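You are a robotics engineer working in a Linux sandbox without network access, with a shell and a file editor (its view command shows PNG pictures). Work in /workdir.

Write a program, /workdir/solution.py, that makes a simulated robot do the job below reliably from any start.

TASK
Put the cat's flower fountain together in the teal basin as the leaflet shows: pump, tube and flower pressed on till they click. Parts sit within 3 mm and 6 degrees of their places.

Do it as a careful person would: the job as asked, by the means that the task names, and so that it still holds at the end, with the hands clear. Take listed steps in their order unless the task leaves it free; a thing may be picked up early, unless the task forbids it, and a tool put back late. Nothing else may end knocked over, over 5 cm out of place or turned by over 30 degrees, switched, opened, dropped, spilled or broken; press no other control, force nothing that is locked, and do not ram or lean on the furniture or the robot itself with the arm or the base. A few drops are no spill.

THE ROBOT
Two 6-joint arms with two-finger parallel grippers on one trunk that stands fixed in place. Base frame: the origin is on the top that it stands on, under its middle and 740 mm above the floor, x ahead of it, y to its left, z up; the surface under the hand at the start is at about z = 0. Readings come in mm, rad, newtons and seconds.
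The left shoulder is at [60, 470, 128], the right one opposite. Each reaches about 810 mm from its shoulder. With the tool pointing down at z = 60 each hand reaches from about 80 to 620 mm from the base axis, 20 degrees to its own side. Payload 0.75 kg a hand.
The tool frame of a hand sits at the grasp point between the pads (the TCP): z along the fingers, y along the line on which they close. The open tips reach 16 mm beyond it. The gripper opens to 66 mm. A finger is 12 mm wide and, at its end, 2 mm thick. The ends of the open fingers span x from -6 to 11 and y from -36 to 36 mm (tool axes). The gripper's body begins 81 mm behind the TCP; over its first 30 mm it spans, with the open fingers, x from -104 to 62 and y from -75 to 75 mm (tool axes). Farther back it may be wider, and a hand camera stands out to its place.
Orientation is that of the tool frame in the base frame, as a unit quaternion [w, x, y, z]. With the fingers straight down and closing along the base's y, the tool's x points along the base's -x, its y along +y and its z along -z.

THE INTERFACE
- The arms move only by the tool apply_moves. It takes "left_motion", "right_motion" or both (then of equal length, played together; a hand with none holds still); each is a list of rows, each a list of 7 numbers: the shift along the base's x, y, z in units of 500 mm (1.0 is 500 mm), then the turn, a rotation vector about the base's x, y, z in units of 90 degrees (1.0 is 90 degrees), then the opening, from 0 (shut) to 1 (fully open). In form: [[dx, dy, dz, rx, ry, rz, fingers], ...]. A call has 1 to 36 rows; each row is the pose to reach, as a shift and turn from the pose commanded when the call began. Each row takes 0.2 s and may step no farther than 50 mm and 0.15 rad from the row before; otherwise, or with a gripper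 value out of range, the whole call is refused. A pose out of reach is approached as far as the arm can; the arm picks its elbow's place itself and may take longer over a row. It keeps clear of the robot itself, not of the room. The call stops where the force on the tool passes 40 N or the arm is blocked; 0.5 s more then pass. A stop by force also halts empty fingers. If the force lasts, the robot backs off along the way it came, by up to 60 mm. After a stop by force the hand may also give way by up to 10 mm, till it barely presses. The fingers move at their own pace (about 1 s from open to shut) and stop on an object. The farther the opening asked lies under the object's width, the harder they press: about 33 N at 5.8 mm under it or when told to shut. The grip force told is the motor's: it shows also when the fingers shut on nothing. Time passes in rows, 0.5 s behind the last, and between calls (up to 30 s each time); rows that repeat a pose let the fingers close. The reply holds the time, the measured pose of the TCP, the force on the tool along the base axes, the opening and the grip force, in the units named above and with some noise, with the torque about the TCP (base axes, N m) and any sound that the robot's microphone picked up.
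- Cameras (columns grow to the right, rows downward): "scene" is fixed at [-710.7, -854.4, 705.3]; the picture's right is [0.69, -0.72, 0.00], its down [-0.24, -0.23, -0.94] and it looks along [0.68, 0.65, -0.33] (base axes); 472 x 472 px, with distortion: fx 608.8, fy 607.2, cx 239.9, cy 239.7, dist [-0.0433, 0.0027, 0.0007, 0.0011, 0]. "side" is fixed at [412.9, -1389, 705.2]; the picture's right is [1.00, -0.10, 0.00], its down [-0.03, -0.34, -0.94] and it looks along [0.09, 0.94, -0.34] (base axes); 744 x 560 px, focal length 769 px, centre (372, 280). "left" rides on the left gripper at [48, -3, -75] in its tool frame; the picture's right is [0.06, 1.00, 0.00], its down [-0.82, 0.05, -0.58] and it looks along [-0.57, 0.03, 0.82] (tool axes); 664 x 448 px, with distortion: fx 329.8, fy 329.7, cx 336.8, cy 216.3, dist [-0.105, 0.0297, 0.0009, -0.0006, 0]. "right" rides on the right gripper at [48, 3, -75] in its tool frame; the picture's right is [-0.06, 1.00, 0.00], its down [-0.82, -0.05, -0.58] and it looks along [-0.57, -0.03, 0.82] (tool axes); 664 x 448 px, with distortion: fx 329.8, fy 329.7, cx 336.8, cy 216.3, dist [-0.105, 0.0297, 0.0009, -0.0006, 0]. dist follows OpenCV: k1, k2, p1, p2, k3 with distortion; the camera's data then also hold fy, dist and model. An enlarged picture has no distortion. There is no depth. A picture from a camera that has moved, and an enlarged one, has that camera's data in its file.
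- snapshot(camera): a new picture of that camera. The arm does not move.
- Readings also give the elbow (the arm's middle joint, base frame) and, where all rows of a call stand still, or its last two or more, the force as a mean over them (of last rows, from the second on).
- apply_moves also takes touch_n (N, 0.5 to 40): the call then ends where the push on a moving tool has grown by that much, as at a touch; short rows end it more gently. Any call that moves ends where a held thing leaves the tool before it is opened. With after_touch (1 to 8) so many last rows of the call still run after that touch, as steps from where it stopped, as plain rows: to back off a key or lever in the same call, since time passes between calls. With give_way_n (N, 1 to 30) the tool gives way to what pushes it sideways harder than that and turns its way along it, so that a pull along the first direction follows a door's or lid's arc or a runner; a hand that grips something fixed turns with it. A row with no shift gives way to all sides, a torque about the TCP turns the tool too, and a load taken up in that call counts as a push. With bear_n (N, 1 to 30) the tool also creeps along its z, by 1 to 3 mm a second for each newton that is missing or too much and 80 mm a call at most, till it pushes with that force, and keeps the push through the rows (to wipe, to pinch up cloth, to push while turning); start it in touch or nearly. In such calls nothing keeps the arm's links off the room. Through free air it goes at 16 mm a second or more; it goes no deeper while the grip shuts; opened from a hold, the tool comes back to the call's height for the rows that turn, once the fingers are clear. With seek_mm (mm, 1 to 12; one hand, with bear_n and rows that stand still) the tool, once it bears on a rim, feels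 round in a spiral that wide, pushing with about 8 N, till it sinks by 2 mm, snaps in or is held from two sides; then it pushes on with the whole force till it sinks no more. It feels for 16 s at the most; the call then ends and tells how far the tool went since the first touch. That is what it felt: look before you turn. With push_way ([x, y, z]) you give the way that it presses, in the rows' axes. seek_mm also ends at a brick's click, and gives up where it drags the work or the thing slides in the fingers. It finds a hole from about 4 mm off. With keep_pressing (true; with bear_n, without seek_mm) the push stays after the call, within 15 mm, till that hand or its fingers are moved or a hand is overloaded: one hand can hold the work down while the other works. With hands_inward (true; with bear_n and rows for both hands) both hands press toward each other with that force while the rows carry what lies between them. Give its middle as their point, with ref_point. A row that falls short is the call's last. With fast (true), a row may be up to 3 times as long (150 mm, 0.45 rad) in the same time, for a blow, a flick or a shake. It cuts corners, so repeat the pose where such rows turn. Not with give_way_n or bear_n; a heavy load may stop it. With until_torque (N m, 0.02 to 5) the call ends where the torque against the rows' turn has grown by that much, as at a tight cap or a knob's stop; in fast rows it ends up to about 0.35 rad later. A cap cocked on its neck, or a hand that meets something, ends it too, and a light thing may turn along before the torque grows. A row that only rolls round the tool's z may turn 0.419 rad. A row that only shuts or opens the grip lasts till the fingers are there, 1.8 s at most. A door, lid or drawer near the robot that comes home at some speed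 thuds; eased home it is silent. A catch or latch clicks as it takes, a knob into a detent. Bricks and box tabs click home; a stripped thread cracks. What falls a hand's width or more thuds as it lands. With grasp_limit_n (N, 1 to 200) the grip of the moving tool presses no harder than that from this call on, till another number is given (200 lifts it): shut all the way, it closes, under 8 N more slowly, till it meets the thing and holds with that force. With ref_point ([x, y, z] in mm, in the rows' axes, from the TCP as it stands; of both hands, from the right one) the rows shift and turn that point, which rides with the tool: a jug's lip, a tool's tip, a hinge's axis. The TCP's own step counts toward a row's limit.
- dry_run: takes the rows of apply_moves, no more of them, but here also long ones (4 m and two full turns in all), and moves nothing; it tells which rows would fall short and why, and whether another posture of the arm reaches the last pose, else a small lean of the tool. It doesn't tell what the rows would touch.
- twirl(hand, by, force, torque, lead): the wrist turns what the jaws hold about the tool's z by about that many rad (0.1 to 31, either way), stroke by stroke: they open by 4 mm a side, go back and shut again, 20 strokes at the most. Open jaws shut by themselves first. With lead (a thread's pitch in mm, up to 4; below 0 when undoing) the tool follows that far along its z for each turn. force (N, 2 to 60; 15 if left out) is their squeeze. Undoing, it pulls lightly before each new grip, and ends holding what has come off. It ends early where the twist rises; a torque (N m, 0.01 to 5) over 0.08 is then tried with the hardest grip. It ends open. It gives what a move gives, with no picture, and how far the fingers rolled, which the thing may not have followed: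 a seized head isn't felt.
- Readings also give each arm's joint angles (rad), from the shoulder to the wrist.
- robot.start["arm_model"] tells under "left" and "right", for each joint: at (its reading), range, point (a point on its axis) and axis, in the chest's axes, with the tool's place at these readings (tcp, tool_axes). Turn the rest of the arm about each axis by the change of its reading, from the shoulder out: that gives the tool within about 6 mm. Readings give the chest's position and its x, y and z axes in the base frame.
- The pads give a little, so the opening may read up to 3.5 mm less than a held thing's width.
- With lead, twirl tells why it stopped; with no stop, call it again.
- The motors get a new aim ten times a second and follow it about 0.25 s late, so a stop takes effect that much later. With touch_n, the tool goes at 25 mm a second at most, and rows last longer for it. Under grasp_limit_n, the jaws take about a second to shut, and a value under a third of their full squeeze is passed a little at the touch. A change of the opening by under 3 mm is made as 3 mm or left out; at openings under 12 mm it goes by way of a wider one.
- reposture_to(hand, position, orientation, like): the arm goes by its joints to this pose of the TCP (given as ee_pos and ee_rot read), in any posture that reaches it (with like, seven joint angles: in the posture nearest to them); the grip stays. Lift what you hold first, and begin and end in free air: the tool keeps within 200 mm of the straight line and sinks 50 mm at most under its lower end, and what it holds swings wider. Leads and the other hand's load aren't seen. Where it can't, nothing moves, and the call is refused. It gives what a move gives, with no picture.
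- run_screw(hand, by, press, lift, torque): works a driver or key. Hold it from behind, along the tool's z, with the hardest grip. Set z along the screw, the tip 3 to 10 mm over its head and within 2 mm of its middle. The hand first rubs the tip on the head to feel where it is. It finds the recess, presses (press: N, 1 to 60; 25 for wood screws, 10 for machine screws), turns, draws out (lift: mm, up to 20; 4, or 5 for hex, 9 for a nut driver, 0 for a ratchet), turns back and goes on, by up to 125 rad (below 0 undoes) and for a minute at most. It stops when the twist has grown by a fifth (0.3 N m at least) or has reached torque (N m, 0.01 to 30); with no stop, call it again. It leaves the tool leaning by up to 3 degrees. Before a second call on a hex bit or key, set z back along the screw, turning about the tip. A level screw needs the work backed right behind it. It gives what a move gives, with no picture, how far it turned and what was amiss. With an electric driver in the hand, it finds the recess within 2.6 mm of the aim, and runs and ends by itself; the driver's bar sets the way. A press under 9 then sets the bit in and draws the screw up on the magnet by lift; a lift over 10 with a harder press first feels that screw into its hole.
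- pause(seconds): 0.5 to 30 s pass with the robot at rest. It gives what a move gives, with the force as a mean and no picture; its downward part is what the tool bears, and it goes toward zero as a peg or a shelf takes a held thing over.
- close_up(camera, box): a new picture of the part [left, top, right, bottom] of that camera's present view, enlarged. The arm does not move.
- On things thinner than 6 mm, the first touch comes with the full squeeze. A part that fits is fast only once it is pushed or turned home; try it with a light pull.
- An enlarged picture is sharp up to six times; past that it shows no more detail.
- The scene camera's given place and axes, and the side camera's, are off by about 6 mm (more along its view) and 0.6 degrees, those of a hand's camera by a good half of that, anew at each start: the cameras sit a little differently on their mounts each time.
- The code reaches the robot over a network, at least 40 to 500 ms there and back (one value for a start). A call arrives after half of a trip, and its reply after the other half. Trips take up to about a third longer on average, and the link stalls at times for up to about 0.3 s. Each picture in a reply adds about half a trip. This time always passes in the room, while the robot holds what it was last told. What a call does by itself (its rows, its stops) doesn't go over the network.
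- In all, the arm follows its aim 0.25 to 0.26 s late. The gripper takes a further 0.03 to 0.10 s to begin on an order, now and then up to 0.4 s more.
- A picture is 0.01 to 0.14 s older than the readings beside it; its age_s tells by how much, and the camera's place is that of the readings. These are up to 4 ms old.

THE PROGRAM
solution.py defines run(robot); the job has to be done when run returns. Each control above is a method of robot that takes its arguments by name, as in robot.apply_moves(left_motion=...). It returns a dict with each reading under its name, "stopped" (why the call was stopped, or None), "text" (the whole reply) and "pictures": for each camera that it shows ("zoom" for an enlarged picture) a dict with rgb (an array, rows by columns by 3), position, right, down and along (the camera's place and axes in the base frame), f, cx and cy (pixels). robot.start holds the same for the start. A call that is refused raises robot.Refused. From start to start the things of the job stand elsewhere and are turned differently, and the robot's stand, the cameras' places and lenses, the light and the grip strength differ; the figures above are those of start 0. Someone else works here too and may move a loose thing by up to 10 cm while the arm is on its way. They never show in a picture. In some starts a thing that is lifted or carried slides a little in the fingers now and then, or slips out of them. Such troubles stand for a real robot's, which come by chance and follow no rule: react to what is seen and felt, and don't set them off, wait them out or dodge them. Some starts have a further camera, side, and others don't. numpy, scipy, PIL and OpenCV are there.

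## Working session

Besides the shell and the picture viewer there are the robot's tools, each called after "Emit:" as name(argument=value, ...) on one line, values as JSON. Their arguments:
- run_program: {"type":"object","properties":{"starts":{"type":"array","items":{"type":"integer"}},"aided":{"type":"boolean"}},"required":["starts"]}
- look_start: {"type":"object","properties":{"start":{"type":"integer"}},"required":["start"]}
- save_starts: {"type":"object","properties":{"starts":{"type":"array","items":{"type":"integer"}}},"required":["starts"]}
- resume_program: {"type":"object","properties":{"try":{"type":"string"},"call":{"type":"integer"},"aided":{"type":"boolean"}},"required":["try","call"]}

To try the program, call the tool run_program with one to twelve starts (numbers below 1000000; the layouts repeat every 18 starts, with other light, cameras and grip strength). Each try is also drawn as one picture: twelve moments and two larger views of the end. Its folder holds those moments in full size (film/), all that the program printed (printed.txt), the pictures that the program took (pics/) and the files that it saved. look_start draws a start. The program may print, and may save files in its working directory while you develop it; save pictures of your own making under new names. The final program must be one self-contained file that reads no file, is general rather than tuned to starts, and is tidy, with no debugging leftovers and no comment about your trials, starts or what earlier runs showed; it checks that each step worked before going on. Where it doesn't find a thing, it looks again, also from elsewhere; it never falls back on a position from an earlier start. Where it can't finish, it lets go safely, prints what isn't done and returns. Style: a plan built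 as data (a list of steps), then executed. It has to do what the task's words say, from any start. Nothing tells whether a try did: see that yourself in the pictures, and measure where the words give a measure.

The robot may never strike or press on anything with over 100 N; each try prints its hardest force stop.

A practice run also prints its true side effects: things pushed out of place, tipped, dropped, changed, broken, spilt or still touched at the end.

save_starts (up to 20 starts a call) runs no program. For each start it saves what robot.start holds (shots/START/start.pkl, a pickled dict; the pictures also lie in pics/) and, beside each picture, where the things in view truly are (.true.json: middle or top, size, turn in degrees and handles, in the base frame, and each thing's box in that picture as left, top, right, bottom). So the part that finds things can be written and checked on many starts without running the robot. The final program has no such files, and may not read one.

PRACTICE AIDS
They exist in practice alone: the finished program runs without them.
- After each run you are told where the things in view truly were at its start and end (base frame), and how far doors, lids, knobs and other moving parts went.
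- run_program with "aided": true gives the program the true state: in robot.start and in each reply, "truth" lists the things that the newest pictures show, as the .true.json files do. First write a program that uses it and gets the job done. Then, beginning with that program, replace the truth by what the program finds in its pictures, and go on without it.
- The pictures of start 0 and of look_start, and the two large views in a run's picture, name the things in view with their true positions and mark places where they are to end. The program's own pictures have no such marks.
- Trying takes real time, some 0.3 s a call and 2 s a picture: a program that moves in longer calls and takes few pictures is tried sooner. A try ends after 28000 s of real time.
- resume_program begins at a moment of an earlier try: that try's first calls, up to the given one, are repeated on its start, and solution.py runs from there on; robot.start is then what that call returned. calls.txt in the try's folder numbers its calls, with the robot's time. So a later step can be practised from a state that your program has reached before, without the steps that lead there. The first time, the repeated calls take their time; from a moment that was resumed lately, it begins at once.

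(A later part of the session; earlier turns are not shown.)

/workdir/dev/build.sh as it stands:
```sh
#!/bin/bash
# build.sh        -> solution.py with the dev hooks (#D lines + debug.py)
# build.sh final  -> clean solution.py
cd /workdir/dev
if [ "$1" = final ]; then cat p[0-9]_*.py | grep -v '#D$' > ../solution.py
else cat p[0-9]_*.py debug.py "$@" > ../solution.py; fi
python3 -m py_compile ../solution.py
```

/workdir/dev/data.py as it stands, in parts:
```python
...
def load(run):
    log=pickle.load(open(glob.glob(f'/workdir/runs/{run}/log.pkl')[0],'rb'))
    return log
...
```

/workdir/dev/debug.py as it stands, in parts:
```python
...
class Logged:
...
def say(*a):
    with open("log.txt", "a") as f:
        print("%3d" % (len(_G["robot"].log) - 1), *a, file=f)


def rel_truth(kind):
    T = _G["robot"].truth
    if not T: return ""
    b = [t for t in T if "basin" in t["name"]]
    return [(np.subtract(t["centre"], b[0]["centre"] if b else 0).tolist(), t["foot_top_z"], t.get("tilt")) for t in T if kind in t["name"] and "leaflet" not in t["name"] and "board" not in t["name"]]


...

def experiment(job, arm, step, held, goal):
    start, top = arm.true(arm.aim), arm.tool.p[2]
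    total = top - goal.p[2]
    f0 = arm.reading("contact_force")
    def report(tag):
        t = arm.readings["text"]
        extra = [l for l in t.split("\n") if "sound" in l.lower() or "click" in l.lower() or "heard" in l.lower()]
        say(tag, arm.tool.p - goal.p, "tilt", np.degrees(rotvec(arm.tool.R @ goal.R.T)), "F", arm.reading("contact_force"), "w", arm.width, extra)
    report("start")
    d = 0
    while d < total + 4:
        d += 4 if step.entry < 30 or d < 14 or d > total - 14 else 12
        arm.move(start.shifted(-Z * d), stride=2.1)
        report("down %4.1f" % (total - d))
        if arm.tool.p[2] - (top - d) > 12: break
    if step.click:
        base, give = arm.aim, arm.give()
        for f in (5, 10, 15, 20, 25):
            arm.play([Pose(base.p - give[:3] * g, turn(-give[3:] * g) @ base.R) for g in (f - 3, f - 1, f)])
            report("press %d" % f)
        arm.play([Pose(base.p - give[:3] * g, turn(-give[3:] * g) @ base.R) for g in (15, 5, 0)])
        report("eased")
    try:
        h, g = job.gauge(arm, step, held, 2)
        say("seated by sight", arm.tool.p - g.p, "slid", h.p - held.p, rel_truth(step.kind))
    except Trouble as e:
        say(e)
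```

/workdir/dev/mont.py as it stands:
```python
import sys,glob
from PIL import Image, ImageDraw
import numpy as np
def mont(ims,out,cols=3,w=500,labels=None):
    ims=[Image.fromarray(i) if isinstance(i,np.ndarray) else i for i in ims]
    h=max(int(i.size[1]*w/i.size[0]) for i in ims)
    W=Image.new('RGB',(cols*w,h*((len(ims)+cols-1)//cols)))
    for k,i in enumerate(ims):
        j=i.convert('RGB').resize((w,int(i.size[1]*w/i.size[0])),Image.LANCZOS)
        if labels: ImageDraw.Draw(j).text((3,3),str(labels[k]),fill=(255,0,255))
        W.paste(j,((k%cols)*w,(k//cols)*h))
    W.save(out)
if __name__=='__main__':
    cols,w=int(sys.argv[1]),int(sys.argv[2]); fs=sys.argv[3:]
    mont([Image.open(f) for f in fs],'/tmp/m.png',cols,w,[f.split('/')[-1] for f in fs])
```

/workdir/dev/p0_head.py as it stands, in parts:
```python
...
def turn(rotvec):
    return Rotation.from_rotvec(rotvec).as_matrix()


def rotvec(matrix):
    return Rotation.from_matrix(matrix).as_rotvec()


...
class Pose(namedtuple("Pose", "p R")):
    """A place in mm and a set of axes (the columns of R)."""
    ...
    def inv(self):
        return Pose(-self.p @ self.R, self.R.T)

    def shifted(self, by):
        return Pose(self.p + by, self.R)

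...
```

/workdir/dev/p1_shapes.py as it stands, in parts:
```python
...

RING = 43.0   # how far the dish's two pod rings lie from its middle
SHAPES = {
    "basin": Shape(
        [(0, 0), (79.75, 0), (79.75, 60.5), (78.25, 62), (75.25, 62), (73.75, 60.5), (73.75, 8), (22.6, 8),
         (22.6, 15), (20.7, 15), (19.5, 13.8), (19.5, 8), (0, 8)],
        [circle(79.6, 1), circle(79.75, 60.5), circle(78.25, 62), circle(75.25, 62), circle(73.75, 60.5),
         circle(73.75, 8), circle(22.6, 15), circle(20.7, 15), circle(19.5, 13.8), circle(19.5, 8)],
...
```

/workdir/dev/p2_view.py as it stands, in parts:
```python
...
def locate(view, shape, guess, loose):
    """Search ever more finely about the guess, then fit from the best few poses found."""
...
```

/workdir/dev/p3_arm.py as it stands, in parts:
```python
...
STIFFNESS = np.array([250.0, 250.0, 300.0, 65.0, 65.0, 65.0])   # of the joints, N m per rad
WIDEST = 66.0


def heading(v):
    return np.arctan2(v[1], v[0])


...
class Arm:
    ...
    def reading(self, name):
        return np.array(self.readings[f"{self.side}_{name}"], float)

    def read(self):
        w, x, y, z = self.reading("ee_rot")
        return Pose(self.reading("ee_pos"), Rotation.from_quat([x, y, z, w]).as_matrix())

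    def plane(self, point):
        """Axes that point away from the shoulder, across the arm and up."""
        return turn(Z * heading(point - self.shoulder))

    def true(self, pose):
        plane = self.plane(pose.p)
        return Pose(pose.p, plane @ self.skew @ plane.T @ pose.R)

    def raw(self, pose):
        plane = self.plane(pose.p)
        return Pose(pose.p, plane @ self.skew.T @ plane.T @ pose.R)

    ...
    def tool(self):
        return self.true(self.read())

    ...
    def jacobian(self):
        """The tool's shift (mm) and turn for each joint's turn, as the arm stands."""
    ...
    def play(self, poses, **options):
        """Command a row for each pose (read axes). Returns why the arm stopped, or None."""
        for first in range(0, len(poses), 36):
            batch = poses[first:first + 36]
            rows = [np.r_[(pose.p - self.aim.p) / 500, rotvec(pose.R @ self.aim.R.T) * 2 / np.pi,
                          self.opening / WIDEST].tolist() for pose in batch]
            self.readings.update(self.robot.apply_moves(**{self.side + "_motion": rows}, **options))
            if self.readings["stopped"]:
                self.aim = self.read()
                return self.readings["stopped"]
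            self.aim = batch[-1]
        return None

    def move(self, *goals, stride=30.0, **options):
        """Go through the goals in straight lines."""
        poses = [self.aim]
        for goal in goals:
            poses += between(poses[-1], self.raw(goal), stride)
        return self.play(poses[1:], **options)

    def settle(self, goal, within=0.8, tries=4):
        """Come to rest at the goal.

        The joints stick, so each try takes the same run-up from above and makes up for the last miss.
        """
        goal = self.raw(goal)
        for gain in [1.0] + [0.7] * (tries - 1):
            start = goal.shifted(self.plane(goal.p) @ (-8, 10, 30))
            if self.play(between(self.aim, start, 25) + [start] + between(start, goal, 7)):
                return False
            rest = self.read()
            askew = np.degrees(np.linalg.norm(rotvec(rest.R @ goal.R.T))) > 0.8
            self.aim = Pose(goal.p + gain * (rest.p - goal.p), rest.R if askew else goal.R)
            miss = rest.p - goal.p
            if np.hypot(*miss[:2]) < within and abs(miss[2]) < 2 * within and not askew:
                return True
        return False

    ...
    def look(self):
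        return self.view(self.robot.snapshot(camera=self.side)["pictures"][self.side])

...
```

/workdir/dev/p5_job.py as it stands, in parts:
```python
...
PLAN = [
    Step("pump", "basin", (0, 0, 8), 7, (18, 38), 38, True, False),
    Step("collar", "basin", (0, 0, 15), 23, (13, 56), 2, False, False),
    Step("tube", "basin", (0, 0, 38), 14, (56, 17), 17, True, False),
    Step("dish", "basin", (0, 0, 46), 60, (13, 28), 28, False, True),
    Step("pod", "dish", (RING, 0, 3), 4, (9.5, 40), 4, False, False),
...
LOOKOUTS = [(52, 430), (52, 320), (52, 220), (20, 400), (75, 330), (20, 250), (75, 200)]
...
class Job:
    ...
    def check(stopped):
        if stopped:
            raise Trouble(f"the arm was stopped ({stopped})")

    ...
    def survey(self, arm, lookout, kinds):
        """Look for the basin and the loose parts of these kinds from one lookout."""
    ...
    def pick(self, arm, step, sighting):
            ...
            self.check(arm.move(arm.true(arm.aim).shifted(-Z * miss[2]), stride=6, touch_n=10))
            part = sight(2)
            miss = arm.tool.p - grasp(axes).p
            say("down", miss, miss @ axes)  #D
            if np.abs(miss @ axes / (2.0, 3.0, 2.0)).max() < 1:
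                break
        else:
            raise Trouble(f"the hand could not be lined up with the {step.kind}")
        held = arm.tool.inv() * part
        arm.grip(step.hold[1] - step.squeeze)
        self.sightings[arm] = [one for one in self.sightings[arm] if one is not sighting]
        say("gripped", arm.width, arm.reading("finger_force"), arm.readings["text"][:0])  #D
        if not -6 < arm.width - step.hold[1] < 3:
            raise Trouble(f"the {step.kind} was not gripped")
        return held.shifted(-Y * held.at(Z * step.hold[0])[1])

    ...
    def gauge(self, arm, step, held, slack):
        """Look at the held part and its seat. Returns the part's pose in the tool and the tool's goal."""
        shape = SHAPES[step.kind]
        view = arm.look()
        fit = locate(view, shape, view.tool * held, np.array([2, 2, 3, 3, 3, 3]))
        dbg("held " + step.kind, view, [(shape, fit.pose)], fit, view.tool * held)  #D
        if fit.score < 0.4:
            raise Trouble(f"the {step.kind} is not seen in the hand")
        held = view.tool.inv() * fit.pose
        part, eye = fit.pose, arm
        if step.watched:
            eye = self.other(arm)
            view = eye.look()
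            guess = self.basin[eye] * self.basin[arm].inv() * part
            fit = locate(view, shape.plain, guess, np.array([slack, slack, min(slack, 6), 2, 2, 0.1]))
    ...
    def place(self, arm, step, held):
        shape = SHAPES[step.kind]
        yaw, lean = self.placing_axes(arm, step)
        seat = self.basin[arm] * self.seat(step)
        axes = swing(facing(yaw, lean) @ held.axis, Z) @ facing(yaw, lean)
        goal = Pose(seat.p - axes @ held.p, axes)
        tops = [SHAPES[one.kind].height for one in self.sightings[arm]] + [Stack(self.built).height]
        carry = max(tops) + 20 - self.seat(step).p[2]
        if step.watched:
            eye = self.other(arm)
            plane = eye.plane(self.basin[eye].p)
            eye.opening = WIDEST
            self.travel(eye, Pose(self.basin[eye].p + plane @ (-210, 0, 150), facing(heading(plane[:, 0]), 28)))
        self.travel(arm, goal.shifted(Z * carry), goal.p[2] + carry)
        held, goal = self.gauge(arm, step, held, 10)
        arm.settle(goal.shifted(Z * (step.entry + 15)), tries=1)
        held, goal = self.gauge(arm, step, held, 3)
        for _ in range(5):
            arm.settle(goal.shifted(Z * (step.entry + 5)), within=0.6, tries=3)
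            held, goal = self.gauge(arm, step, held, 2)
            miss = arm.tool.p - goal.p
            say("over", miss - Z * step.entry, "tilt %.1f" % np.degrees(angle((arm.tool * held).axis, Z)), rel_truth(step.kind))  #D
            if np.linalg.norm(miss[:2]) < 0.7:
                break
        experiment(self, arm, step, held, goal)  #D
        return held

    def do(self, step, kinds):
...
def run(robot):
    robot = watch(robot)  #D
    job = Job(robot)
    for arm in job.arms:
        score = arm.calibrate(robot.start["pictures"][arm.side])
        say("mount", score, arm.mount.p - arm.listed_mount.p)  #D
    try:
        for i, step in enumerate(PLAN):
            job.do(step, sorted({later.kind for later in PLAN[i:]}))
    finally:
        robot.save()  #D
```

```bash
cd /workdir/dev; python3 - <<'E'
s=open('p3_arm.py').read()
s=s.replace('''        goal = self.raw(goal)
        for gain in [1.0] + [0.7] * (tries - 1):
            start = goal.shifted(self.plane(goal.p) @ (-8, 10, 30))
''','''        goal = self.raw(goal)
        start = goal.shifted(-np.linalg.solve(np.linalg.inv(self.jacobian())[:3, :3], RUN_UP))
        for gain in [1.0] + [0.7] * (tries - 1):
''')
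s=s.replace('''WIDEST = 66.0
''','''RUN_UP = np.array([0.02, 0.04, 0.035])   # a turn of the first three joints that takes up their slack
WIDEST = 66.0
''')
open('p3_arm.py','w').write(s)

s=open('p1_shapes.py').read()
s=s.replace('''RING = 43.0''','''class Squashed:
    """A soft part as it looks when it is pressed to a share of its width along its own y."""

    def __init__(self, shape, share):
        self.shape, self.scale = shape, np.array([1, share, 1])

    def edges(self, eye, gap):
        points, tangents, number = self.shape.edges(eye / self.scale, gap)
        return points * self.scale, tangents * self.scale, number

    def hides(self, points, eye):
        return self.shape.hides(points / self.scale, eye / self.scale)


RING = 43.0''')
open('p1_shapes.py','w').write(s)

s=open('p5_job.py').read()
s=s.replace('''        held = arm.tool.inv() * part
        arm.grip''','''        held = arm.tool.inv() * (part if shape.repeat else Pose(part.p, turn(Z * heading(-axes[:, 0]))))
        arm.grip''')
s=s.replace('''        shape = SHAPES[step.kind]
        view = arm.look()
        fit = locate(view, shape, view.tool * held, np.array([2, 2, 3, 3, 3, 3]))''','''        shape = SHAPES[step.kind]
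        if step.kind == "collar":
            shape = Squashed(shape, min(arm.width / step.hold[1], 1))
        view = arm.look()
        fit = locate(view, shape, view.tool * held, np.array([2, 2, 3, 3, 3, 3]))''')
s=s.replace('''        experiment(self, arm, step, held, goal)  #D
        return held
''','''        report(arm, goal, "start")  #D
        self.lower(arm, goal, max(step.entry - 9, -3))
        report(arm, goal, "in")  #D
        if step.entry > 9:
            self.lower(arm, goal, 0 if step.click else -3)
            report(arm, goal, "down")  #D
        if step.click:
            self.press(arm, goal)
        h, g = self.gauge(arm, step, held, 2)  #D
        say("seated by sight", arm.tool.p - g.p, "slid", h.p - held.p, rel_truth(step.kind))  #D
        return held

    def lower(self, arm, goal, height):
        """Lower the hand to that height over the goal. Returns how high over the goal it got."""
        self.check(arm.move(arm.true(arm.aim).shifted(Z * (goal.p[2] + height - arm.aim.p[2])), stride=4))
        return arm.tool.p[2] - goal.p[2]

    def press(self, arm, goal):
        """Press straight down, ever harder, till a click is heard. Returns whether it was."""
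        base, give = arm.aim, arm.give()

        def pushing(force):
            return Pose(base.p - give[:3] * force, turn(-give[3:] * force) @ base.R)

        for force in range(4, 32, 4):
            stopped = arm.play([pushing(force - 2), pushing(force)])
            report(arm, goal, "press %d" % force)  #D
            if stopped or arm.heard:
                break
        clicked = bool(arm.heard)
        if not stopped:
            arm.play([pushing(force / 2), base])
        return clicked
''')
s=s.replace('''    try:
        for i, step in enumerate(PLAN):''','''    try:
        for arm in job.arms:
            for lookout in LOOKOUTS[:2]:
                job.survey(arm, lookout, sorted({step.kind for step in PLAN}))
        for i, step in enumerate(PLAN):''')
open('p5_job.py','w').write(s)

s=open('p3_arm.py').read()
s=s.replace('''            self.readings.update(self.robot.apply_moves(**{self.side + "_motion": rows}, **options))
''','''            reply = self.robot.apply_moves(**{self.side + "_motion": rows}, **options)
            self.readings.update(reply)
            self.heard = reply.get("heard") or ""
''')
open('p3_arm.py','w').write(s)

s=open('debug.py').read()
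s=s[:s.index('def experiment')]+'''def report(arm, goal, tag):
    say(tag, (arm.tool.p - goal.p) @ arm.plane(goal.p), "tilt", np.degrees(rotvec(arm.tool.R @ goal.R.T)) @ arm.plane(goal.p), "F", arm.reading("contact_force") @ arm.plane(goal.p), "w", arm.width)
'''
open('debug.py','w').write(s)
E
./build.sh
```

```text
(no output)
```

Emit:
run_program(starts=[3], aided=true)

```text
start 3: the program ran to its end; ended at 442 s after 317 calls; force stops 0; side effects: none; picture: runs/012_start3/film.png
truly, at the start (base frame, mm): fountain basin middle [274.0, -33.0, 39.0], turned -89.0 degrees; foam collar middle [279.0, 112.0, 19.0], turned -89.0 degrees; filter dish middle [370.0, 241.0, 18.0], turned -89.0 degrees; charcoal pod middle [202.0, -156.0, 15.0], turned -89.0 degrees; charcoal pod middle [280.0, -175.0, 15.0], turned -89.0 degrees; drinking disc middle [379.0, -303.0, 21.0], turned -89.0 degrees; fountain pump middle [198.0, 88.0, 30.0], turned -89.0 degrees; riser tube middle [208.0, 161.0, 42.0], turned -89.0 degrees; flower spout middle [215.0, -246.0, 24.0], turned -89.0 degrees; flower fountain board middle [316.0, -32.0, 12.0], turned -89.0 degrees; water purifier board middle [310.0, 70.0, -168.0], turned -90.0 degrees; green t-shirt middle [361.0, -502.0, 32.0], its own corners (two of the hem, then the upper outer ends) [[365.0, -581.0, 1.0], [357.0, -509.0, 1.0], [459.0, -453.0, 1.0], [284.0, -557.0, 1.0]], the middle of its top edge [383.0, -418.0, 5.0], 20% lying open; flower fountain leaflet middle [662.0, 367.0, 133.0], turned -91.0 degrees
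truly, at the end (base frame, mm): fountain basin middle [274.0, -32.0, 39.0], turned -89.0 degrees; foam collar middle [274.0, -32.0, 34.0], turned -89.0 degrees; filter dish middle [275.0, -32.0, 64.0], turned -89.0 degrees; charcoal pod middle [273.0, 12.0, 64.0], turned -91.0 degrees; charcoal pod middle [275.0, -75.0, 64.0], turned -101.0 degrees; drinking disc middle [274.0, -32.0, 86.0], turned -98.0 degrees; fountain pump middle [274.0, -32.0, 38.0], turned -93.0 degrees; riser tube middle [274.0, -32.0, 80.0], turned -84.0 degrees; flower spout middle [274.0, -32.0, 119.0], turned -85.0 degrees; flower fountain board middle [316.0, -32.0, 12.0], turned -89.0 degrees; flower fountain leaflet middle [662.0, 367.0, 133.0], turned -91.0 degrees; water purifier board middle [310.0, 70.0, -168.0], turned -90.0 degrees; resin cartridge middle [422.0, -205.0, -142.0], turned -90.0 degrees
```

```bash
cd /workdir/runs/012_start3; grep -v '^ *[0-9]*   \[' log.txt | cut -c1-150
```

```text
  0 mount 0.9776495678877132 [ 0.7  3.4 -1.1]
  0 mount 0.9475314201261035 [ 3.6 -1.7 -3.3]
 25 pick pump yaw -66 lean 12 got -66 clear 12
 33 above [-5.6 -0.4 -0.0] [-0.2 -0.6 24.9]
 35 down [-0.8 -0.4  0.3] [-0.1 -0.9 -0.3]
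 36 gripped 36.8 27.9 
 45 over [-0.5  0.2  5.6] tilt 0.2 [([0.0, 0.0, 12.0], [29.0, 73.0], 1)]
 45 start [-0.4 -0.4 12.6] tilt [-0.0  0.2  0.0] F [ 1.0 -0.3  1.0] w 36.8
 46 in [ 0.6 -0.5  1.1] tilt [-0.0 -0.1  0.0] F [-0.3  0.1  4.3] w 36.8
 47 press 4 [ 0.7 -0.5  1.0] tilt [ 0.2 -0.1 -0.1] F [-1.7 -0.0  9.7] w 36.8
 48 press 8 [ 0.7 -0.5  1.0] tilt [ 0.2 -0.2 -0.1] F [-2.8  0.5 13.1] w 36.8
 49 press 12 [ 0.7 -0.5  0.9] tilt [ 0.2 -0.2 -0.1] F [-1.7  0.6 17.3] w 36.8
 50 press 16 [ 0.7 -0.5  0.9] tilt [ 0.3 -0.1 -0.1] F [-3.2  1.0 19.3] w 36.8
 51 SOUND heard snap
 51 press 20 [-0.0 -0.3 -0.1] tilt [0.3 0.0 0.0] F [-2.1  0.8 25.0] w 36.8
 53 seated by sight [-0.3  0.0  0.0] slid [-0.1 -0.2 -0.0] [([0.0, 0.0, -1.0], [16.0, 60.0], 0)]
 56 done pump [([0.0, 0.0, -1.0], [16.0, 60.0], 0)]
 56 pick collar yaw -66 lean 12 got -66 clear 13
 63 above [-6.0 -0.7 -0.0] [-0.3 -1.0 25.2]
 65 down [-1.0 -1.5  0.2] [-0.9 -1.5  0.0]
 66 STOPPED stopped in row 3 (left hand): the held thing left the tool; the commanded pose is now the measured one
 66 gripped 53.9 0.6 
 76 over [1.1 0.4 5.5] tilt 0.6 [([1.0, 0.0, 23.0], [51.0, 74.0], 0)]
 80 over [-1.7  0.5  4.9] tilt 0.6 [([-1.0, 0.0, 23.0], [51.0, 73.0], 0)]
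 84 over [ 0.3 -0.3  3.1] tilt 0.5 [([1.0, 0.0, 21.0], [49.0, 71.0], 0)]
 84 start [ 0.4  0.2 26.1] tilt [ 0.2 -0.5  0.0] F [0.2 0.8 0.8] w 53.9
 85 in [-0.0 -0.2 13.7] tilt [ 0.2 -0.5 -0.0] F [1.0 0.8 0.7] w 53.9
 86 down [ 0.2 -0.4 -1.3] tilt [ 0.2 -0.6 -0.0] F [0.7 0.1 3.6] w 53.9
 87 seated by sight [-0.3 -0.3  0.2] slid [-0.1 -0.0 -1.4] [([0.0, 0.0, -5.0], [23.0, 45.0], 0)]
 90 done collar [([0.0, 0.0, -5.0], [23.0, 45.0], 0)]
 90 pick tube yaw -67 lean 16 got -67 clear 62
 97 above [-5.2 -0.3 -0.0] [-1.1  1.7 25.9]
 99 above [-8.1  0.3 -0.0] [ 0.9 -1.3 23.9]
101 above [-5.3 -0.1 -0.0] [-1.0  1.9 26.8]
104 above [-7.2 -0.4 -0.0] [-0.3 -0.2 25.7]
106 down [-0.8 -2.1 -0.7] [-1.3 -1.6  1.1]
107 gripped 15.7 29.0 
115 over [-0.4  0.4  5.1] tilt 0.5 [([0.0, 0.0, 60.0], [65.0, 134.0], 1)]
115 start [-0.6 -0.2 19.1] tilt [ 0.1 -0.5  0.0] F [ 1.0 -0.2  1.6] w 15.7
116 in [-0.2  0.0  4.2] tilt [ 0.2 -0.3  0.0] F [ 1.1 -0.2  0.6] w 15.7
117 down [ 0.1 -0.1  1.2] tilt [ 0.2 -0.4  0.0] F [-0.3 -0.6  5.6] w 15.7
118 press 4 [ 0.6 -0.0  1.0] tilt [ 0.3 -0.8 -0.0] F [ 0.0  0.9 11.3] w 15.7
119 press 8 [ 0.6 -0.1  1.0] tilt [ 0.4 -0.7 -0.0] F [ 1.4  0.0 13.4] w 15.7
120 press 12 [ 0.5 -0.2  0.9] tilt [ 0.3 -0.8 -0.0] F [-1.6  0.1 16.0] w 15.7
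121 SOUND heard snap
121 press 16 [-0.1  0.2 -0.2] tilt [ 0.3 -0.5  0.0] F [ 0.1 -0.2 20.9] w 15.7
123 seated by sight [ 0.2  0.2 -0.1] slid [ 0.5 -0.4 -0.2] [([0.0, 0.0, 41.0], [46.0, 114.0], 0)]
126 done tube [([0.0, 0.0, 41.0], [46.0, 114.0], 0)]
126 pick dish yaw -67 lean 16 got -67 clear 103
133 above [-8.0 -0.5 -0.0] [-0.0 -1.3 24.8]
135 down [-0.0 -1.7 -0.0] [-1.5 -0.7  0.5]
136 gripped 26.9 29.3 
150 over [ 0.2 -0.0  4.5] tilt 0.3 [([1.0, 2.0, 89.0], [116.0, 139.0], 1)]
150 start [ 0.1  0.2 64.5] tilt [ 0.1 -0.2  0.0] F [1.7 0.9 0.4] w 26.9
151 in [ 0.7 -0.5 52.2] tilt [ 0.1 -0.5  0.0] F [ 1.2 -0.1  0.4] w 26.9
152 down [ 0.6 -0.5  0.9] tilt [ 0.1 -0.9 -0.1] F [ 2.0 -0.7  3.6] w 26.9
154 seated by sight [-0.4 -0.2  0.2] slid [ 0.3 -0.0 -0.1] [([0.0, 1.0, 25.0], [54.0, 75.0], 0)]
157 done dish [([0.0, 1.0, 25.0], [54.0, 74.0], 0)]
157 pick pod yaw 65 lean 12 got 65 clear 7
167 above [-6.3 -1.4 -0.0] [ 1.6  0.2 26.2]
169 above [-5.1 -0.4 -0.0] [ 0.4 -0.2 24.7]
171 down [0.2 1.3 1.4] [-1.5  0.4 -1.1]
172 gripped 38.8 15.7 
180 over [-1.0 -0.5  4.6] tilt 5.1 [([-1.0, 43.0, 36.0], [67.0, 82.0], 0), ([6.0, -142.0, -24.0], [8.0, 22.0], 0)]
184 over [1.3 0.7 3.7] tilt 1.3 [([0.0, 43.0, 36.0], [66.0, 84.0], 5), ([6.0, -142.0, -24.0], [8.0, 22.0], 0)]
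188 over [0.0 0.3 3.0] tilt 0.5 [([-1.0, 42.0, 36.0], [65.0, 84.0], 6), ([6.0, -142.0, -24.0], [8.0, 22.0], 0)]
188 start [0.3 0.1 7.0] tilt [-0.3  0.4 -0.0] F [ 0.2 -0.5  0.5] w 38.8
189 in [ 0.4  0.1 -1.4] tilt [-0.5  0.4 -0.1] F [ 0.4 -0.5  5.2] w 38.8
190 seated by sight [-2.8 -2.7  1.4] slid [ 1.9 -0.2 -2.4] [([-1.0, 42.0, 27.0], [57.0, 76.0], 6), ([6.0, -142.0, -24.0], [8.0, 22.0], 0)]
193 done pod [([-1.0, 44.0, 25.0], [57.0, 71.0], 0), ([6.0, -142.0, -24.0], [8.0, 22.0], 0)]
193 pick pod yaw 63 lean 12 got 78 clear 8
200 above [-4.5 -1.1 -0.0] [ 1.0 -0.8 24.4]
202 down [-1.1 -0.1  1.1] [ 0.1  1.1 -1.2]
203 gripped 38.5 11.2 
212 over [-0.6  0.1  5.6] tilt 0.4 [([-1.0, 44.0, 25.0], [57.0, 71.0], 0), ([0.0, -44.0, 37.0], [67.0, 85.0], 6)]
212 start [-0.2  0.5  9.6] tilt [0.1 0.4 0.0] F [ 0.2 -0.4  1.0] w 38.5
213 in [-0.5  0.6 -0.9] tilt [ 0.0  0.4 -0.2] F [-0.2 -0.3  6.2] w 38.5
214 seated by sight [-0.8 -0.2 -1.0] slid [ 0.1  0.0 -0.2] [([-1.0, 44.0, 25.0], [57.0, 71.0], 0), ([0.0, -44.0, 27.0], [57.0, 75.0], 6)]
217 done pod [([-1.0, 44.0, 25.0], [57.0, 71.0], 0), ([1.0, -43.0, 25.0], [57.0, 71.0], 0)]
217 pick disc yaw 63 lean 12 got 63 clear 101
224 above [-5.7 -2.1 -0.0] [ 2.2 -0.3 24.4]
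226 above [-6.1  0.8 -0.0] [-0.4  1.0 25.7]
228 down [-1.1  1.7 -1.5] [-0.7  1.7  1.7]
229 gripped 29.0 29.4 
244 over [-0.7 -0.5  4.6] tilt 0.3 [([-2.0, 2.0, 94.0], [119.0, 146.0], 0)]
247 over [-0.5  0.3  4.5] tilt 0.4 [([-2.0, 3.0, 93.0], [118.0, 146.0], 1)]
247 start [-0.0  0.6 49.5] tilt [0.2 0.3 0.0] F [-0.0 -0.6  0.0] w 28.7
248 in [ 1.1  0.3 39.6] tilt [ 0.2  0.1 -0.2] F [-0.8  0.4  8.9] w 28.7
249 down [-0.1 -2.2  0.6] tilt [-0.1  0.0 -0.6] F [-2.4 -2.5  8.9] w 28.3
251 seated by sight [ 1.6 -2.5  1.2] slid [ 0.5  0.2 -1.4] [([0.0, 1.0, 47.0], [73.0, 99.0], 0)]
254 done disc [([0.0, 0.0, 47.0], [73.0, 99.0], 0)]
286 pick flower yaw 64 lean 12 got 64 clear 49
292 above [-5.7  1.7 -0.0] [-1.3  1.1 25.2]
294 above [-4.0 -0.5 -0.0] [-0.1 -1.4 25.1]
296 down [-1.3  1.8  0.9] [-1.2  2.0 -0.6]
297 gripped 20.6 28.7 
307 over [ 0.5 -0.0  5.2] tilt 0.2 [([1.0, 0.0, 100.0], [122.0, 155.0], 1)]
307 start [ 0.2 -0.5 21.2] tilt [-0.2  0.0  0.0] F [-0.8 -0.2  0.9] w 20.6
308 in [ 0.4 -0.6  7.8] tilt [-0.1  0.1 -0.3] F [ 0.4 -0.4  0.5] w 20.6
309 down [ 0.6 -0.7  2.9] tilt [-0.1  0.1 -0.2] F [-0.4 -0.4  8.6] w 20.6
310 press 4 [ 0.6 -0.7  2.8] tilt [-0.1 -0.2 -0.3] F [-1.5  0.1 10.7] w 20.6
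311 press 8 [ 0.5 -0.6  2.7] tilt [-0.2 -0.2 -0.3] F [-0.1 -0.4 14.6] w 20.6
312 SOUND heard snap
312 press 12 [-0.0 -0.6  1.6] tilt [-0.2 -0.2 -0.3] F [-1.4 -0.3 17.2] w 20.6
314 seated by sight [-0.2 -0.2  1.8] slid [ 0.1 -0.0 -0.0] [([1.0, 0.0, 80.0], [103.0, 136.0], 0)]
317 done flower [([0.0, 0.0, 80.0], [103.0, 135.0], 0)]
```

View /workdir/runs/012_start3/film.png

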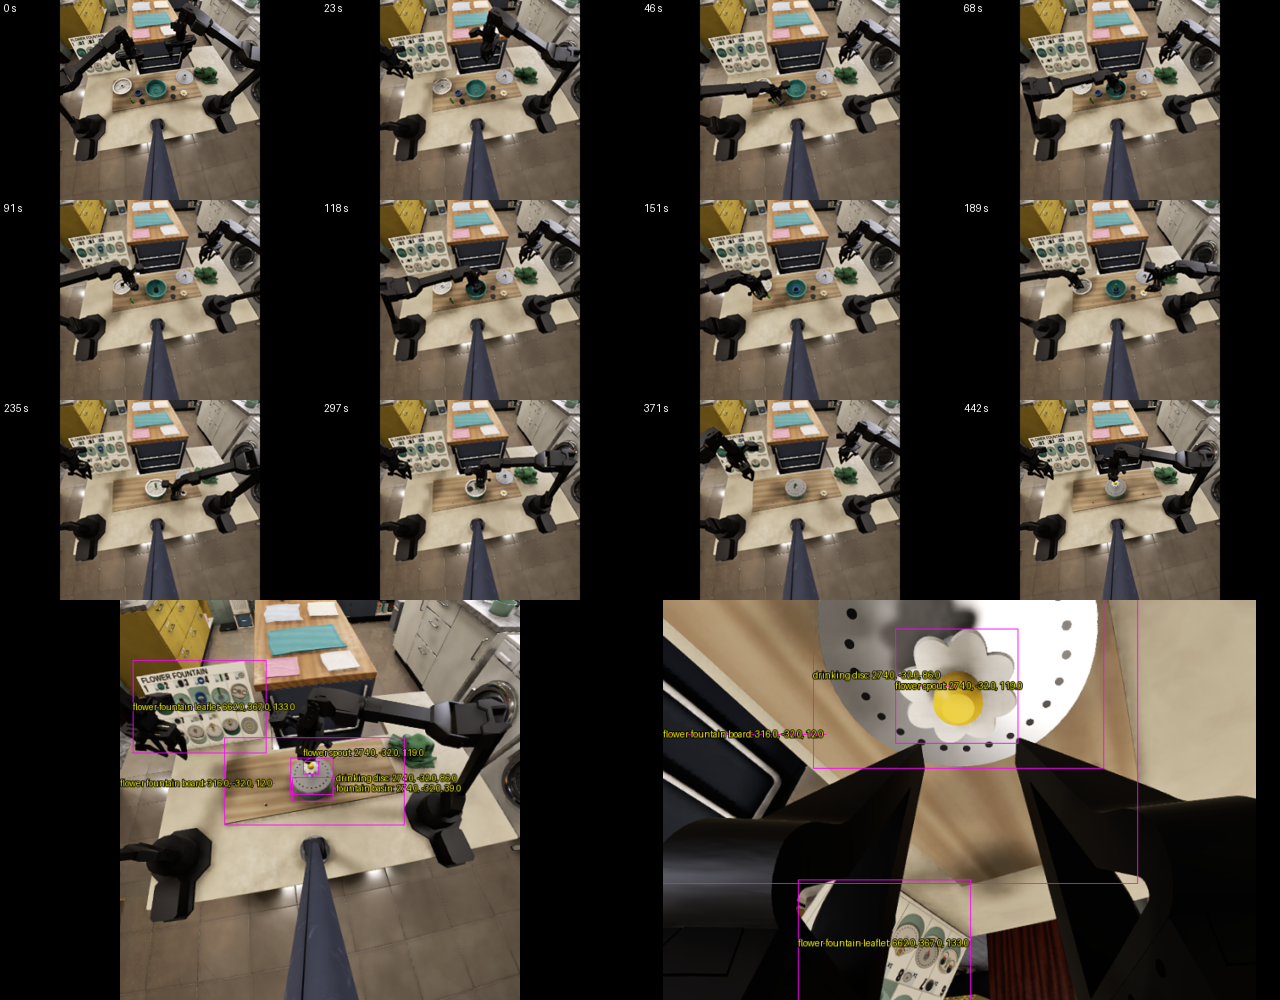

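```bash
cd /workdir/runs/012_start3; awk '$1>=15 && $1<=25 || $1>=171 && $1<=192 || $1>=228 && $1<=290' log.txt | grep '   \[' | cut -c1-140
```

```text
 19   [11] stack score 0.61 seen 2553 moved [ 0.0 -0.0  0.0] turned [0.0 0.0 0.0] 
 22   [12] stack score 0.55 seen 2132 moved [ 2.1  0.4 -1.5] turned [-0.2  0.4 -0.0] 
 23   [13] spot pump score 0.58 seen 401 moved [ 0.9 -2.7  7.5] turned [-0.9 -0.7  0.0] trust 0.58 at [ 206.0 -166.0   16.0]
 23   [14] spot pod score 0.89 seen 493 moved [ 0.3 -0.4  1.0] turned [-0.9 -0.5 -0.0] trust 0.89 at [ 205.0 -158.0    7.0]
 24   [15] spot pump score 0.55 seen 394 moved [ 0.6 -0.0  1.8] turned [ 1.5 -1.7  0.0] trust 0.55 at [ 280.0 -183.0   10.0]
 24   [16] spot pod score 0.88 seen 492 moved [-0.3 -0.9  1.6] turned [-0.9 -0.2 -0.0] trust 0.88 at [ 282.0 -179.0    7.0]
 25   [17] spot disc score 0.81 seen 1206 moved [ 0.2 -0.0  0.1] turned [-0.0  0.2  0.7] trust 0.81 at [ 378.0 -311.0    6.0]
171   [80] see pod score 0.85 seen 536 moved [-0.1 -0.4 -0.4] turned [ 0.4 -1.4  0.0] 
176   [81] held pod score 0.74 seen 408 moved [0.2 0.6 0.6] turned [ 1.1 -1.2  0.0] 
176   [82] stack score 0.79 seen 890 moved [-7.6  3.6 -5.3] turned [ 1.4 -1.4 -2.9] 
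178   [83] held pod score 0.73 seen 410 moved [-0.0 -0.1 -0.0] turned [-0.3  0.1  0.0] 
178   [84] stack score 0.77 seen 982 moved [ 0.7 -0.4 -0.4] turned [-0.1 -0.0  0.2] 
180   [85] held pod score 0.61 seen 454 moved [ 0.8  1.0 -1.4] turned [ 4.5 -3.1 -0.0] 
180   [86] stack score 0.77 seen 919 moved [-0.2 -0.1 -0.2] turned [-0.1 -0.0 -0.5] 
184   [87] held pod score 0.59 seen 451 moved [-0.3  0.7 -0.2] turned [ 1.2  0.3 -0.0] 
184   [88] stack score 0.75 seen 1011 moved [-0.3  0.3  0.7] turned [-0.0 -0.1  1.5] 
188   [89] held pod score 0.59 seen 339 moved [ 0.3 -0.0 -0.3] turned [-0.3 -0.5  0.0] 
188   [90] stack score 0.75 seen 1057 moved [ 0.1 -0.4  0.0] turned [-0.0 -0.0  0.0] 
190   [91] held pod score 0.60 seen 452 moved [-0.8 -1.9  2.2] turned [ 2.9 -1.2  0.0] 
190   [92] stack score 0.76 seen 876 moved [ 0.2  0.2 -0.3] turned [-0.0 -0.0 -1.9] 
228   [109] see disc score 0.80 seen 609 moved [ 0.4 -0.2  0.4] turned [-0.2 -0.1 -0.2] 
235   [110] held disc score 0.75 seen 539 moved [-0.5 -0.7 -3.0] turned [1.3 0.2 6.8] 
236   [111] watched disc score 0.72 seen 534 moved [ 4.7 -5.1  0.2] turned [-0.4 -0.1  0.0] 
236   [112] stack score 0.71 seen 2709 moved [ 1.8 -2.3 -0.5] turned [-0.5  0.1  0.7] 
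238   [113] held disc score 0.75 seen 538 moved [-0.0 -0.0  0.0] turned [-0.0 -0.1 -0.0] 
239   [114] watched disc score 0.75 seen 562 moved [-0.7 -0.5  0.3] turned [-0.1 -0.0  0.0] 
239   [115] stack score 0.73 seen 2778 moved [ 0.7 -1.3 -0.6] turned [-0.2 -0.1 -0.0] 
243   [116] held disc score 0.76 seen 540 moved [ 0.0  0.0 -0.1] turned [0.0 0.1 0.0] 
244   [117] watched disc score 0.71 seen 572 moved [-1.0 -0.1 -0.1] turned [ 0.3  0.2 -0.0] 
244   [118] stack score 0.73 seen 2615 moved [-0.0 -0.2  0.1] turned [-0.0 -0.0 -0.5] 
246   [119] held disc score 0.75 seen 540 moved [ 0.0  0.0 -0.0] turned [ 0.0 -0.0 -0.0] 
247   [120] watched disc score 0.70 seen 571 moved [-0.7 -0.2 -0.7] turned [ 0.0  0.2 -0.0] 
247   [121] stack score 0.72 seen 2586 moved [ 0.3 -0.1 -0.2] turned [ 0.0 -0.1  0.5] 
250   [122] held disc score 0.73 seen 527 moved [-0.5 -0.6  1.3] turned [ 0.4  0.1 -0.4] 
251   [123] watched disc score 0.69 seen 587 moved [-1.3  1.2  1.4] turned [-0.1  0.4  0.0] 
251   [124] stack score 0.75 seen 1158 moved [-1.3  0.5  2.2] turned [-1.2  0.2  0.0] 
254   [125] stack score 0.62 seen 944 moved [0.3 0.1 0.7] turned [ 1.3  0.5 -0.2] 
261   [126] stack score 0.76 seen 1618 moved [-4.2  6.2  4.2] turned [2.5 0.1 2.6] 
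264   [127] stack score 0.77 seen 1294 moved [0.7 0.7 2.8] turned [-0.1 -0.3  0.4] 
269   [128] stack score 0.64 seen 1808 moved [ 1.7  0.8 -0.5] turned [-1.3 -0.3  1.8] 
272   [129] stack score 0.68 seen 1236 moved [ 3.6 -2.5  1.3] turned [-1.6 -1.1 -1.6] 
277   [130] stack score 0.76 seen 1924 moved [-0.6  2.5  2.5] turned [-0.0  0.8 -0.1] 
280   [131] stack score 0.00 seen 0 moved [0.0 0.0 0.0] turned [0.0 0.0 0.0] 
285   [132] stack score 0.64 seen 1194 moved [-2.0 -4.8  5.3] turned [0.9 0.9 0.4] 
286   [133] spot flower score 0.90 seen 564 moved [-0.4 -0.6  0.9] turned [-0.7  0.5  0.1] trust 0.90 at [ 212.0 -239.0    6.0]
289   [134] see flower score 0.76 seen 569 moved [ 1.4 -5.2  1.4] turned [ 1.4  0.0 -1.5] 
```

```bash
cd /workdir/runs/012_start3; python3 ../../dev/mont.py 3 600 d080* d083* d085* d110* d120* d121* d123* d124* d125*
```

```text
(no output)
```

View /tmp/m.png

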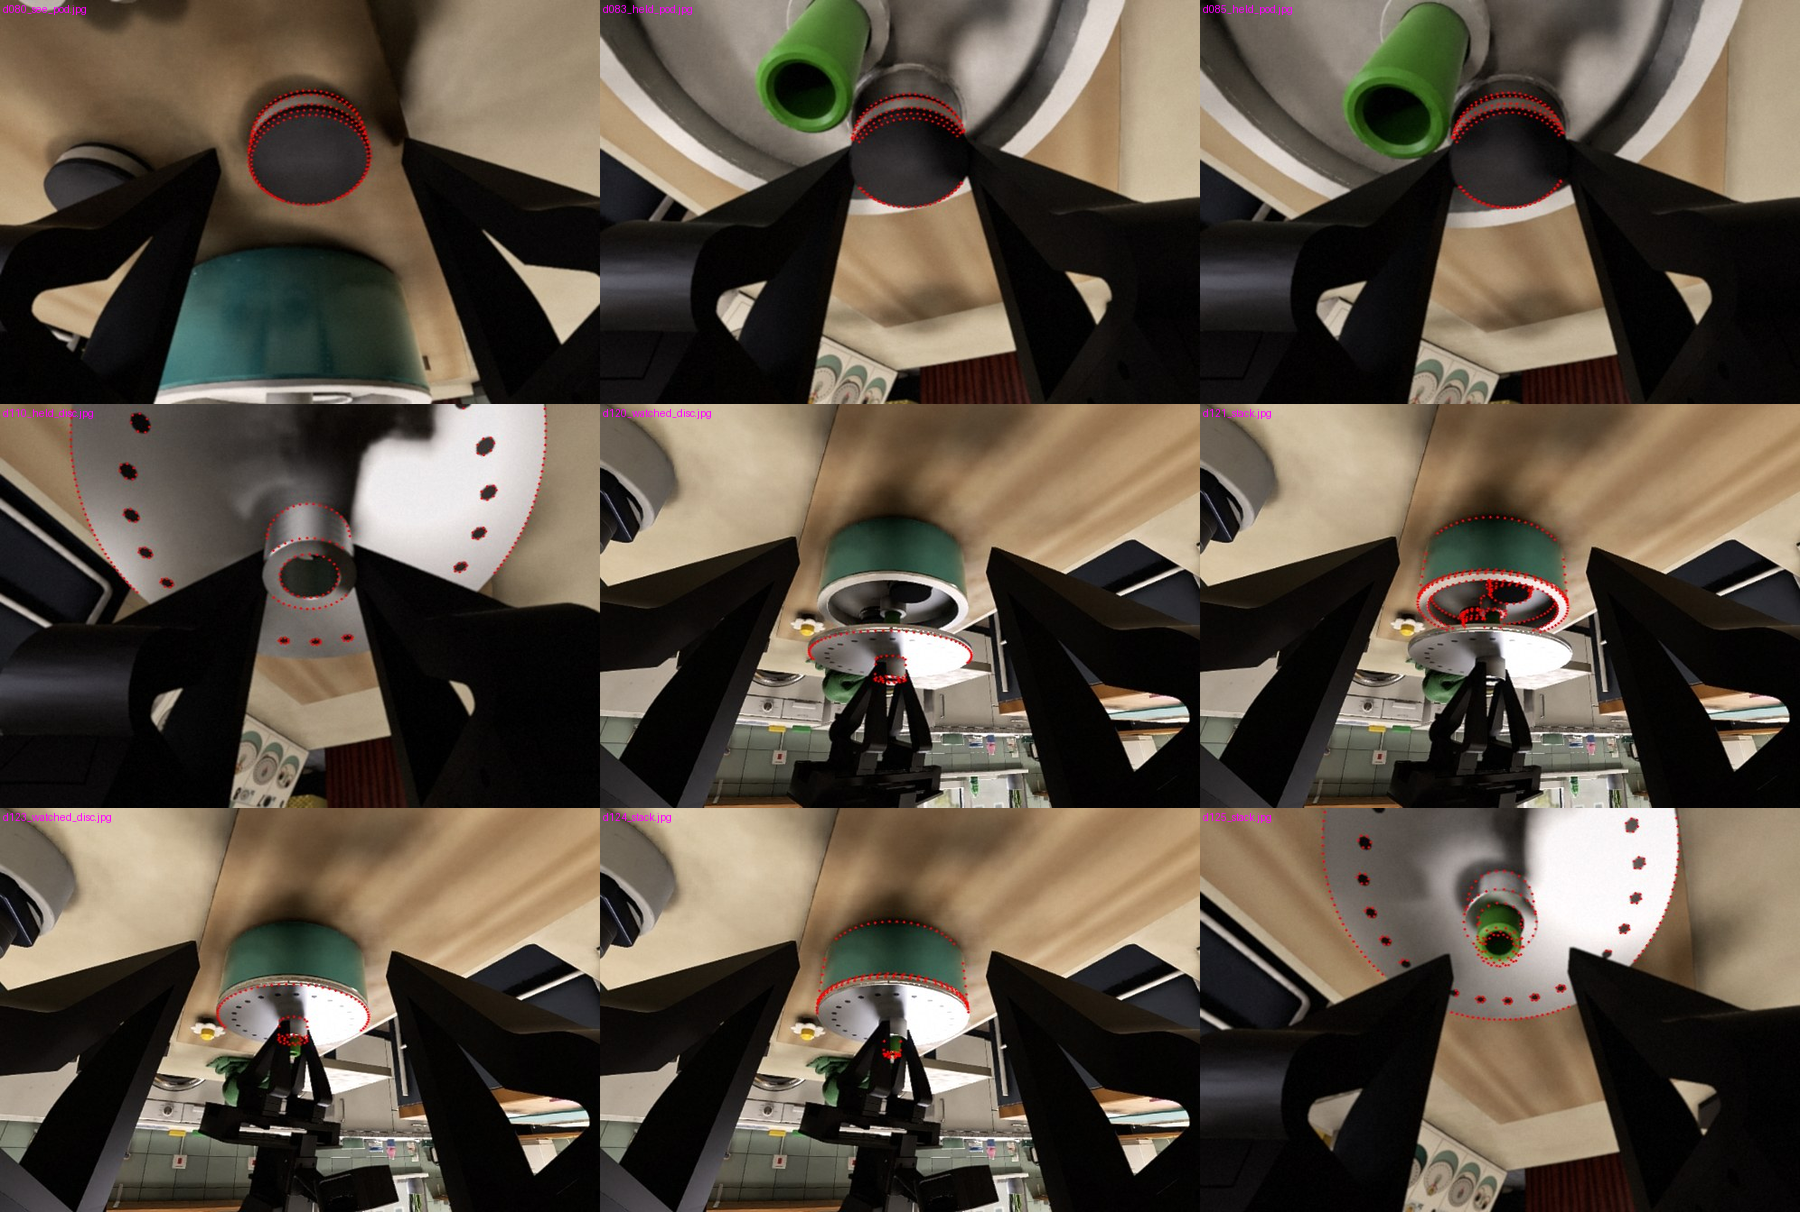

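```bash
cd /workdir; cat > solution.py <<'E'
import numpy as np, pickle
def run(robot):
    out=[]
    def z(box):
        out.append(robot.close_up(camera="left",box=box)["pictures"]["zoom"])
    out.append(robot.snapshot(camera="left")["pictures"]["left"])
    for b in ([180,120,476,320],[215,230,326,305],[270,230,381,305],[330,230,441,305],[220,165,331,240]): z(b)
    robot.apply_moves(right_motion=[[0,0,-.008*k,0,0,0,0] for k in range(1,14)])
    robot.apply_moves(right_motion=[[0,0,0,0,0,0,.65]]*3+[[0,0,.02*k,0,0,0,.65] for k in range(1,10)])
    out.append(robot.snapshot(camera="left")["pictures"]["left"])
    for b in ([180,100,476,300],[220,165,331,240],[270,165,381,240],[330,165,441,240],[270,210,381,285]): z(b)
    pickle.dump(out,open("z.pkl","wb"))
E
```

```text
(no output)
```

Emit:
resume_program(try="012_start3", call=247)

```text
start 3: the program ran to its end; ended at 357 s after 14 calls; force stops 0; side effects: none; picture: runs/013_start3/film.png
truly, at the start (base frame, mm): fountain basin middle [274.0, -33.0, 39.0], turned -89.0 degrees; foam collar middle [279.0, 112.0, 19.0], turned -89.0 degrees; filter dish middle [370.0, 241.0, 18.0], turned -89.0 degrees; charcoal pod middle [202.0, -156.0, 15.0], turned -89.0 degrees; charcoal pod middle [280.0, -175.0, 15.0], turned -89.0 degrees; drinking disc middle [379.0, -303.0, 21.0], turned -89.0 degrees; fountain pump middle [198.0, 88.0, 30.0], turned -89.0 degrees; riser tube middle [208.0, 161.0, 42.0], turned -89.0 degrees; flower spout middle [215.0, -246.0, 24.0], turned -89.0 degrees; flower fountain board middle [316.0, -32.0, 12.0], turned -89.0 degrees; water purifier board middle [310.0, 70.0, -168.0], turned -90.0 degrees; green t-shirt middle [361.0, -502.0, 32.0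], its own corners (two of the hem, then the upper outer ends) [[365.0, -581.0, 1.0], [357.0, -509.0, 1.0], [459.0, -453.0, 1.0], [284.0, -557.0, 1.0]], the middle of its top edge [383.0, -418.0, 5.0], 20% lying open; flower fountain leaflet middle [662.0, 367.0, 133.0], turned -91.0 degrees
truly, at the end (base frame, mm): fountain basin middle [274.0, -33.0, 39.0], turned -89.0 degrees; foam collar middle [274.0, -33.0, 34.0], turned -89.0 degrees; filter dish middle [274.0, -32.0, 64.0], turned -89.0 degrees; charcoal pod middle [273.0, 11.0, 64.0], turned -91.0 degrees; charcoal pod middle [275.0, -75.0, 64.0], turned -101.0 degrees; drinking disc middle [274.0, -32.0, 86.0], turned -98.0 degrees; fountain pump middle [274.0, -33.0, 38.0], turned -93.0 degrees; riser tube middle [274.0, -33.0, 80.0], turned -85.0 degrees; flower spout middle [215.0, -246.0, 24.0], turned -89.0 degrees; flower fountain board middle [316.0, -32.0, 12.0], turned -89.0 degrees; water purifier board middle [310.0, 70.0, -168.0], turned -90.0 degrees; resin cartridge middle [422.0, -205.0, -142.0], turned -90.0 degrees
```

```bash
cd /workdir/runs/013_start3; python3 - <<'E'
import sys,pickle; sys.path.insert(0,'/workdir/dev')
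from mont import *
Z=pickle.load(open('z.pkl','rb'))
mont([np.array(Z[i]['rgb'])[::-1,::-1] for i in (1,2,3,7,8,11)],'/tmp/m.png',3,664)
E
```

```text
(no output)
```

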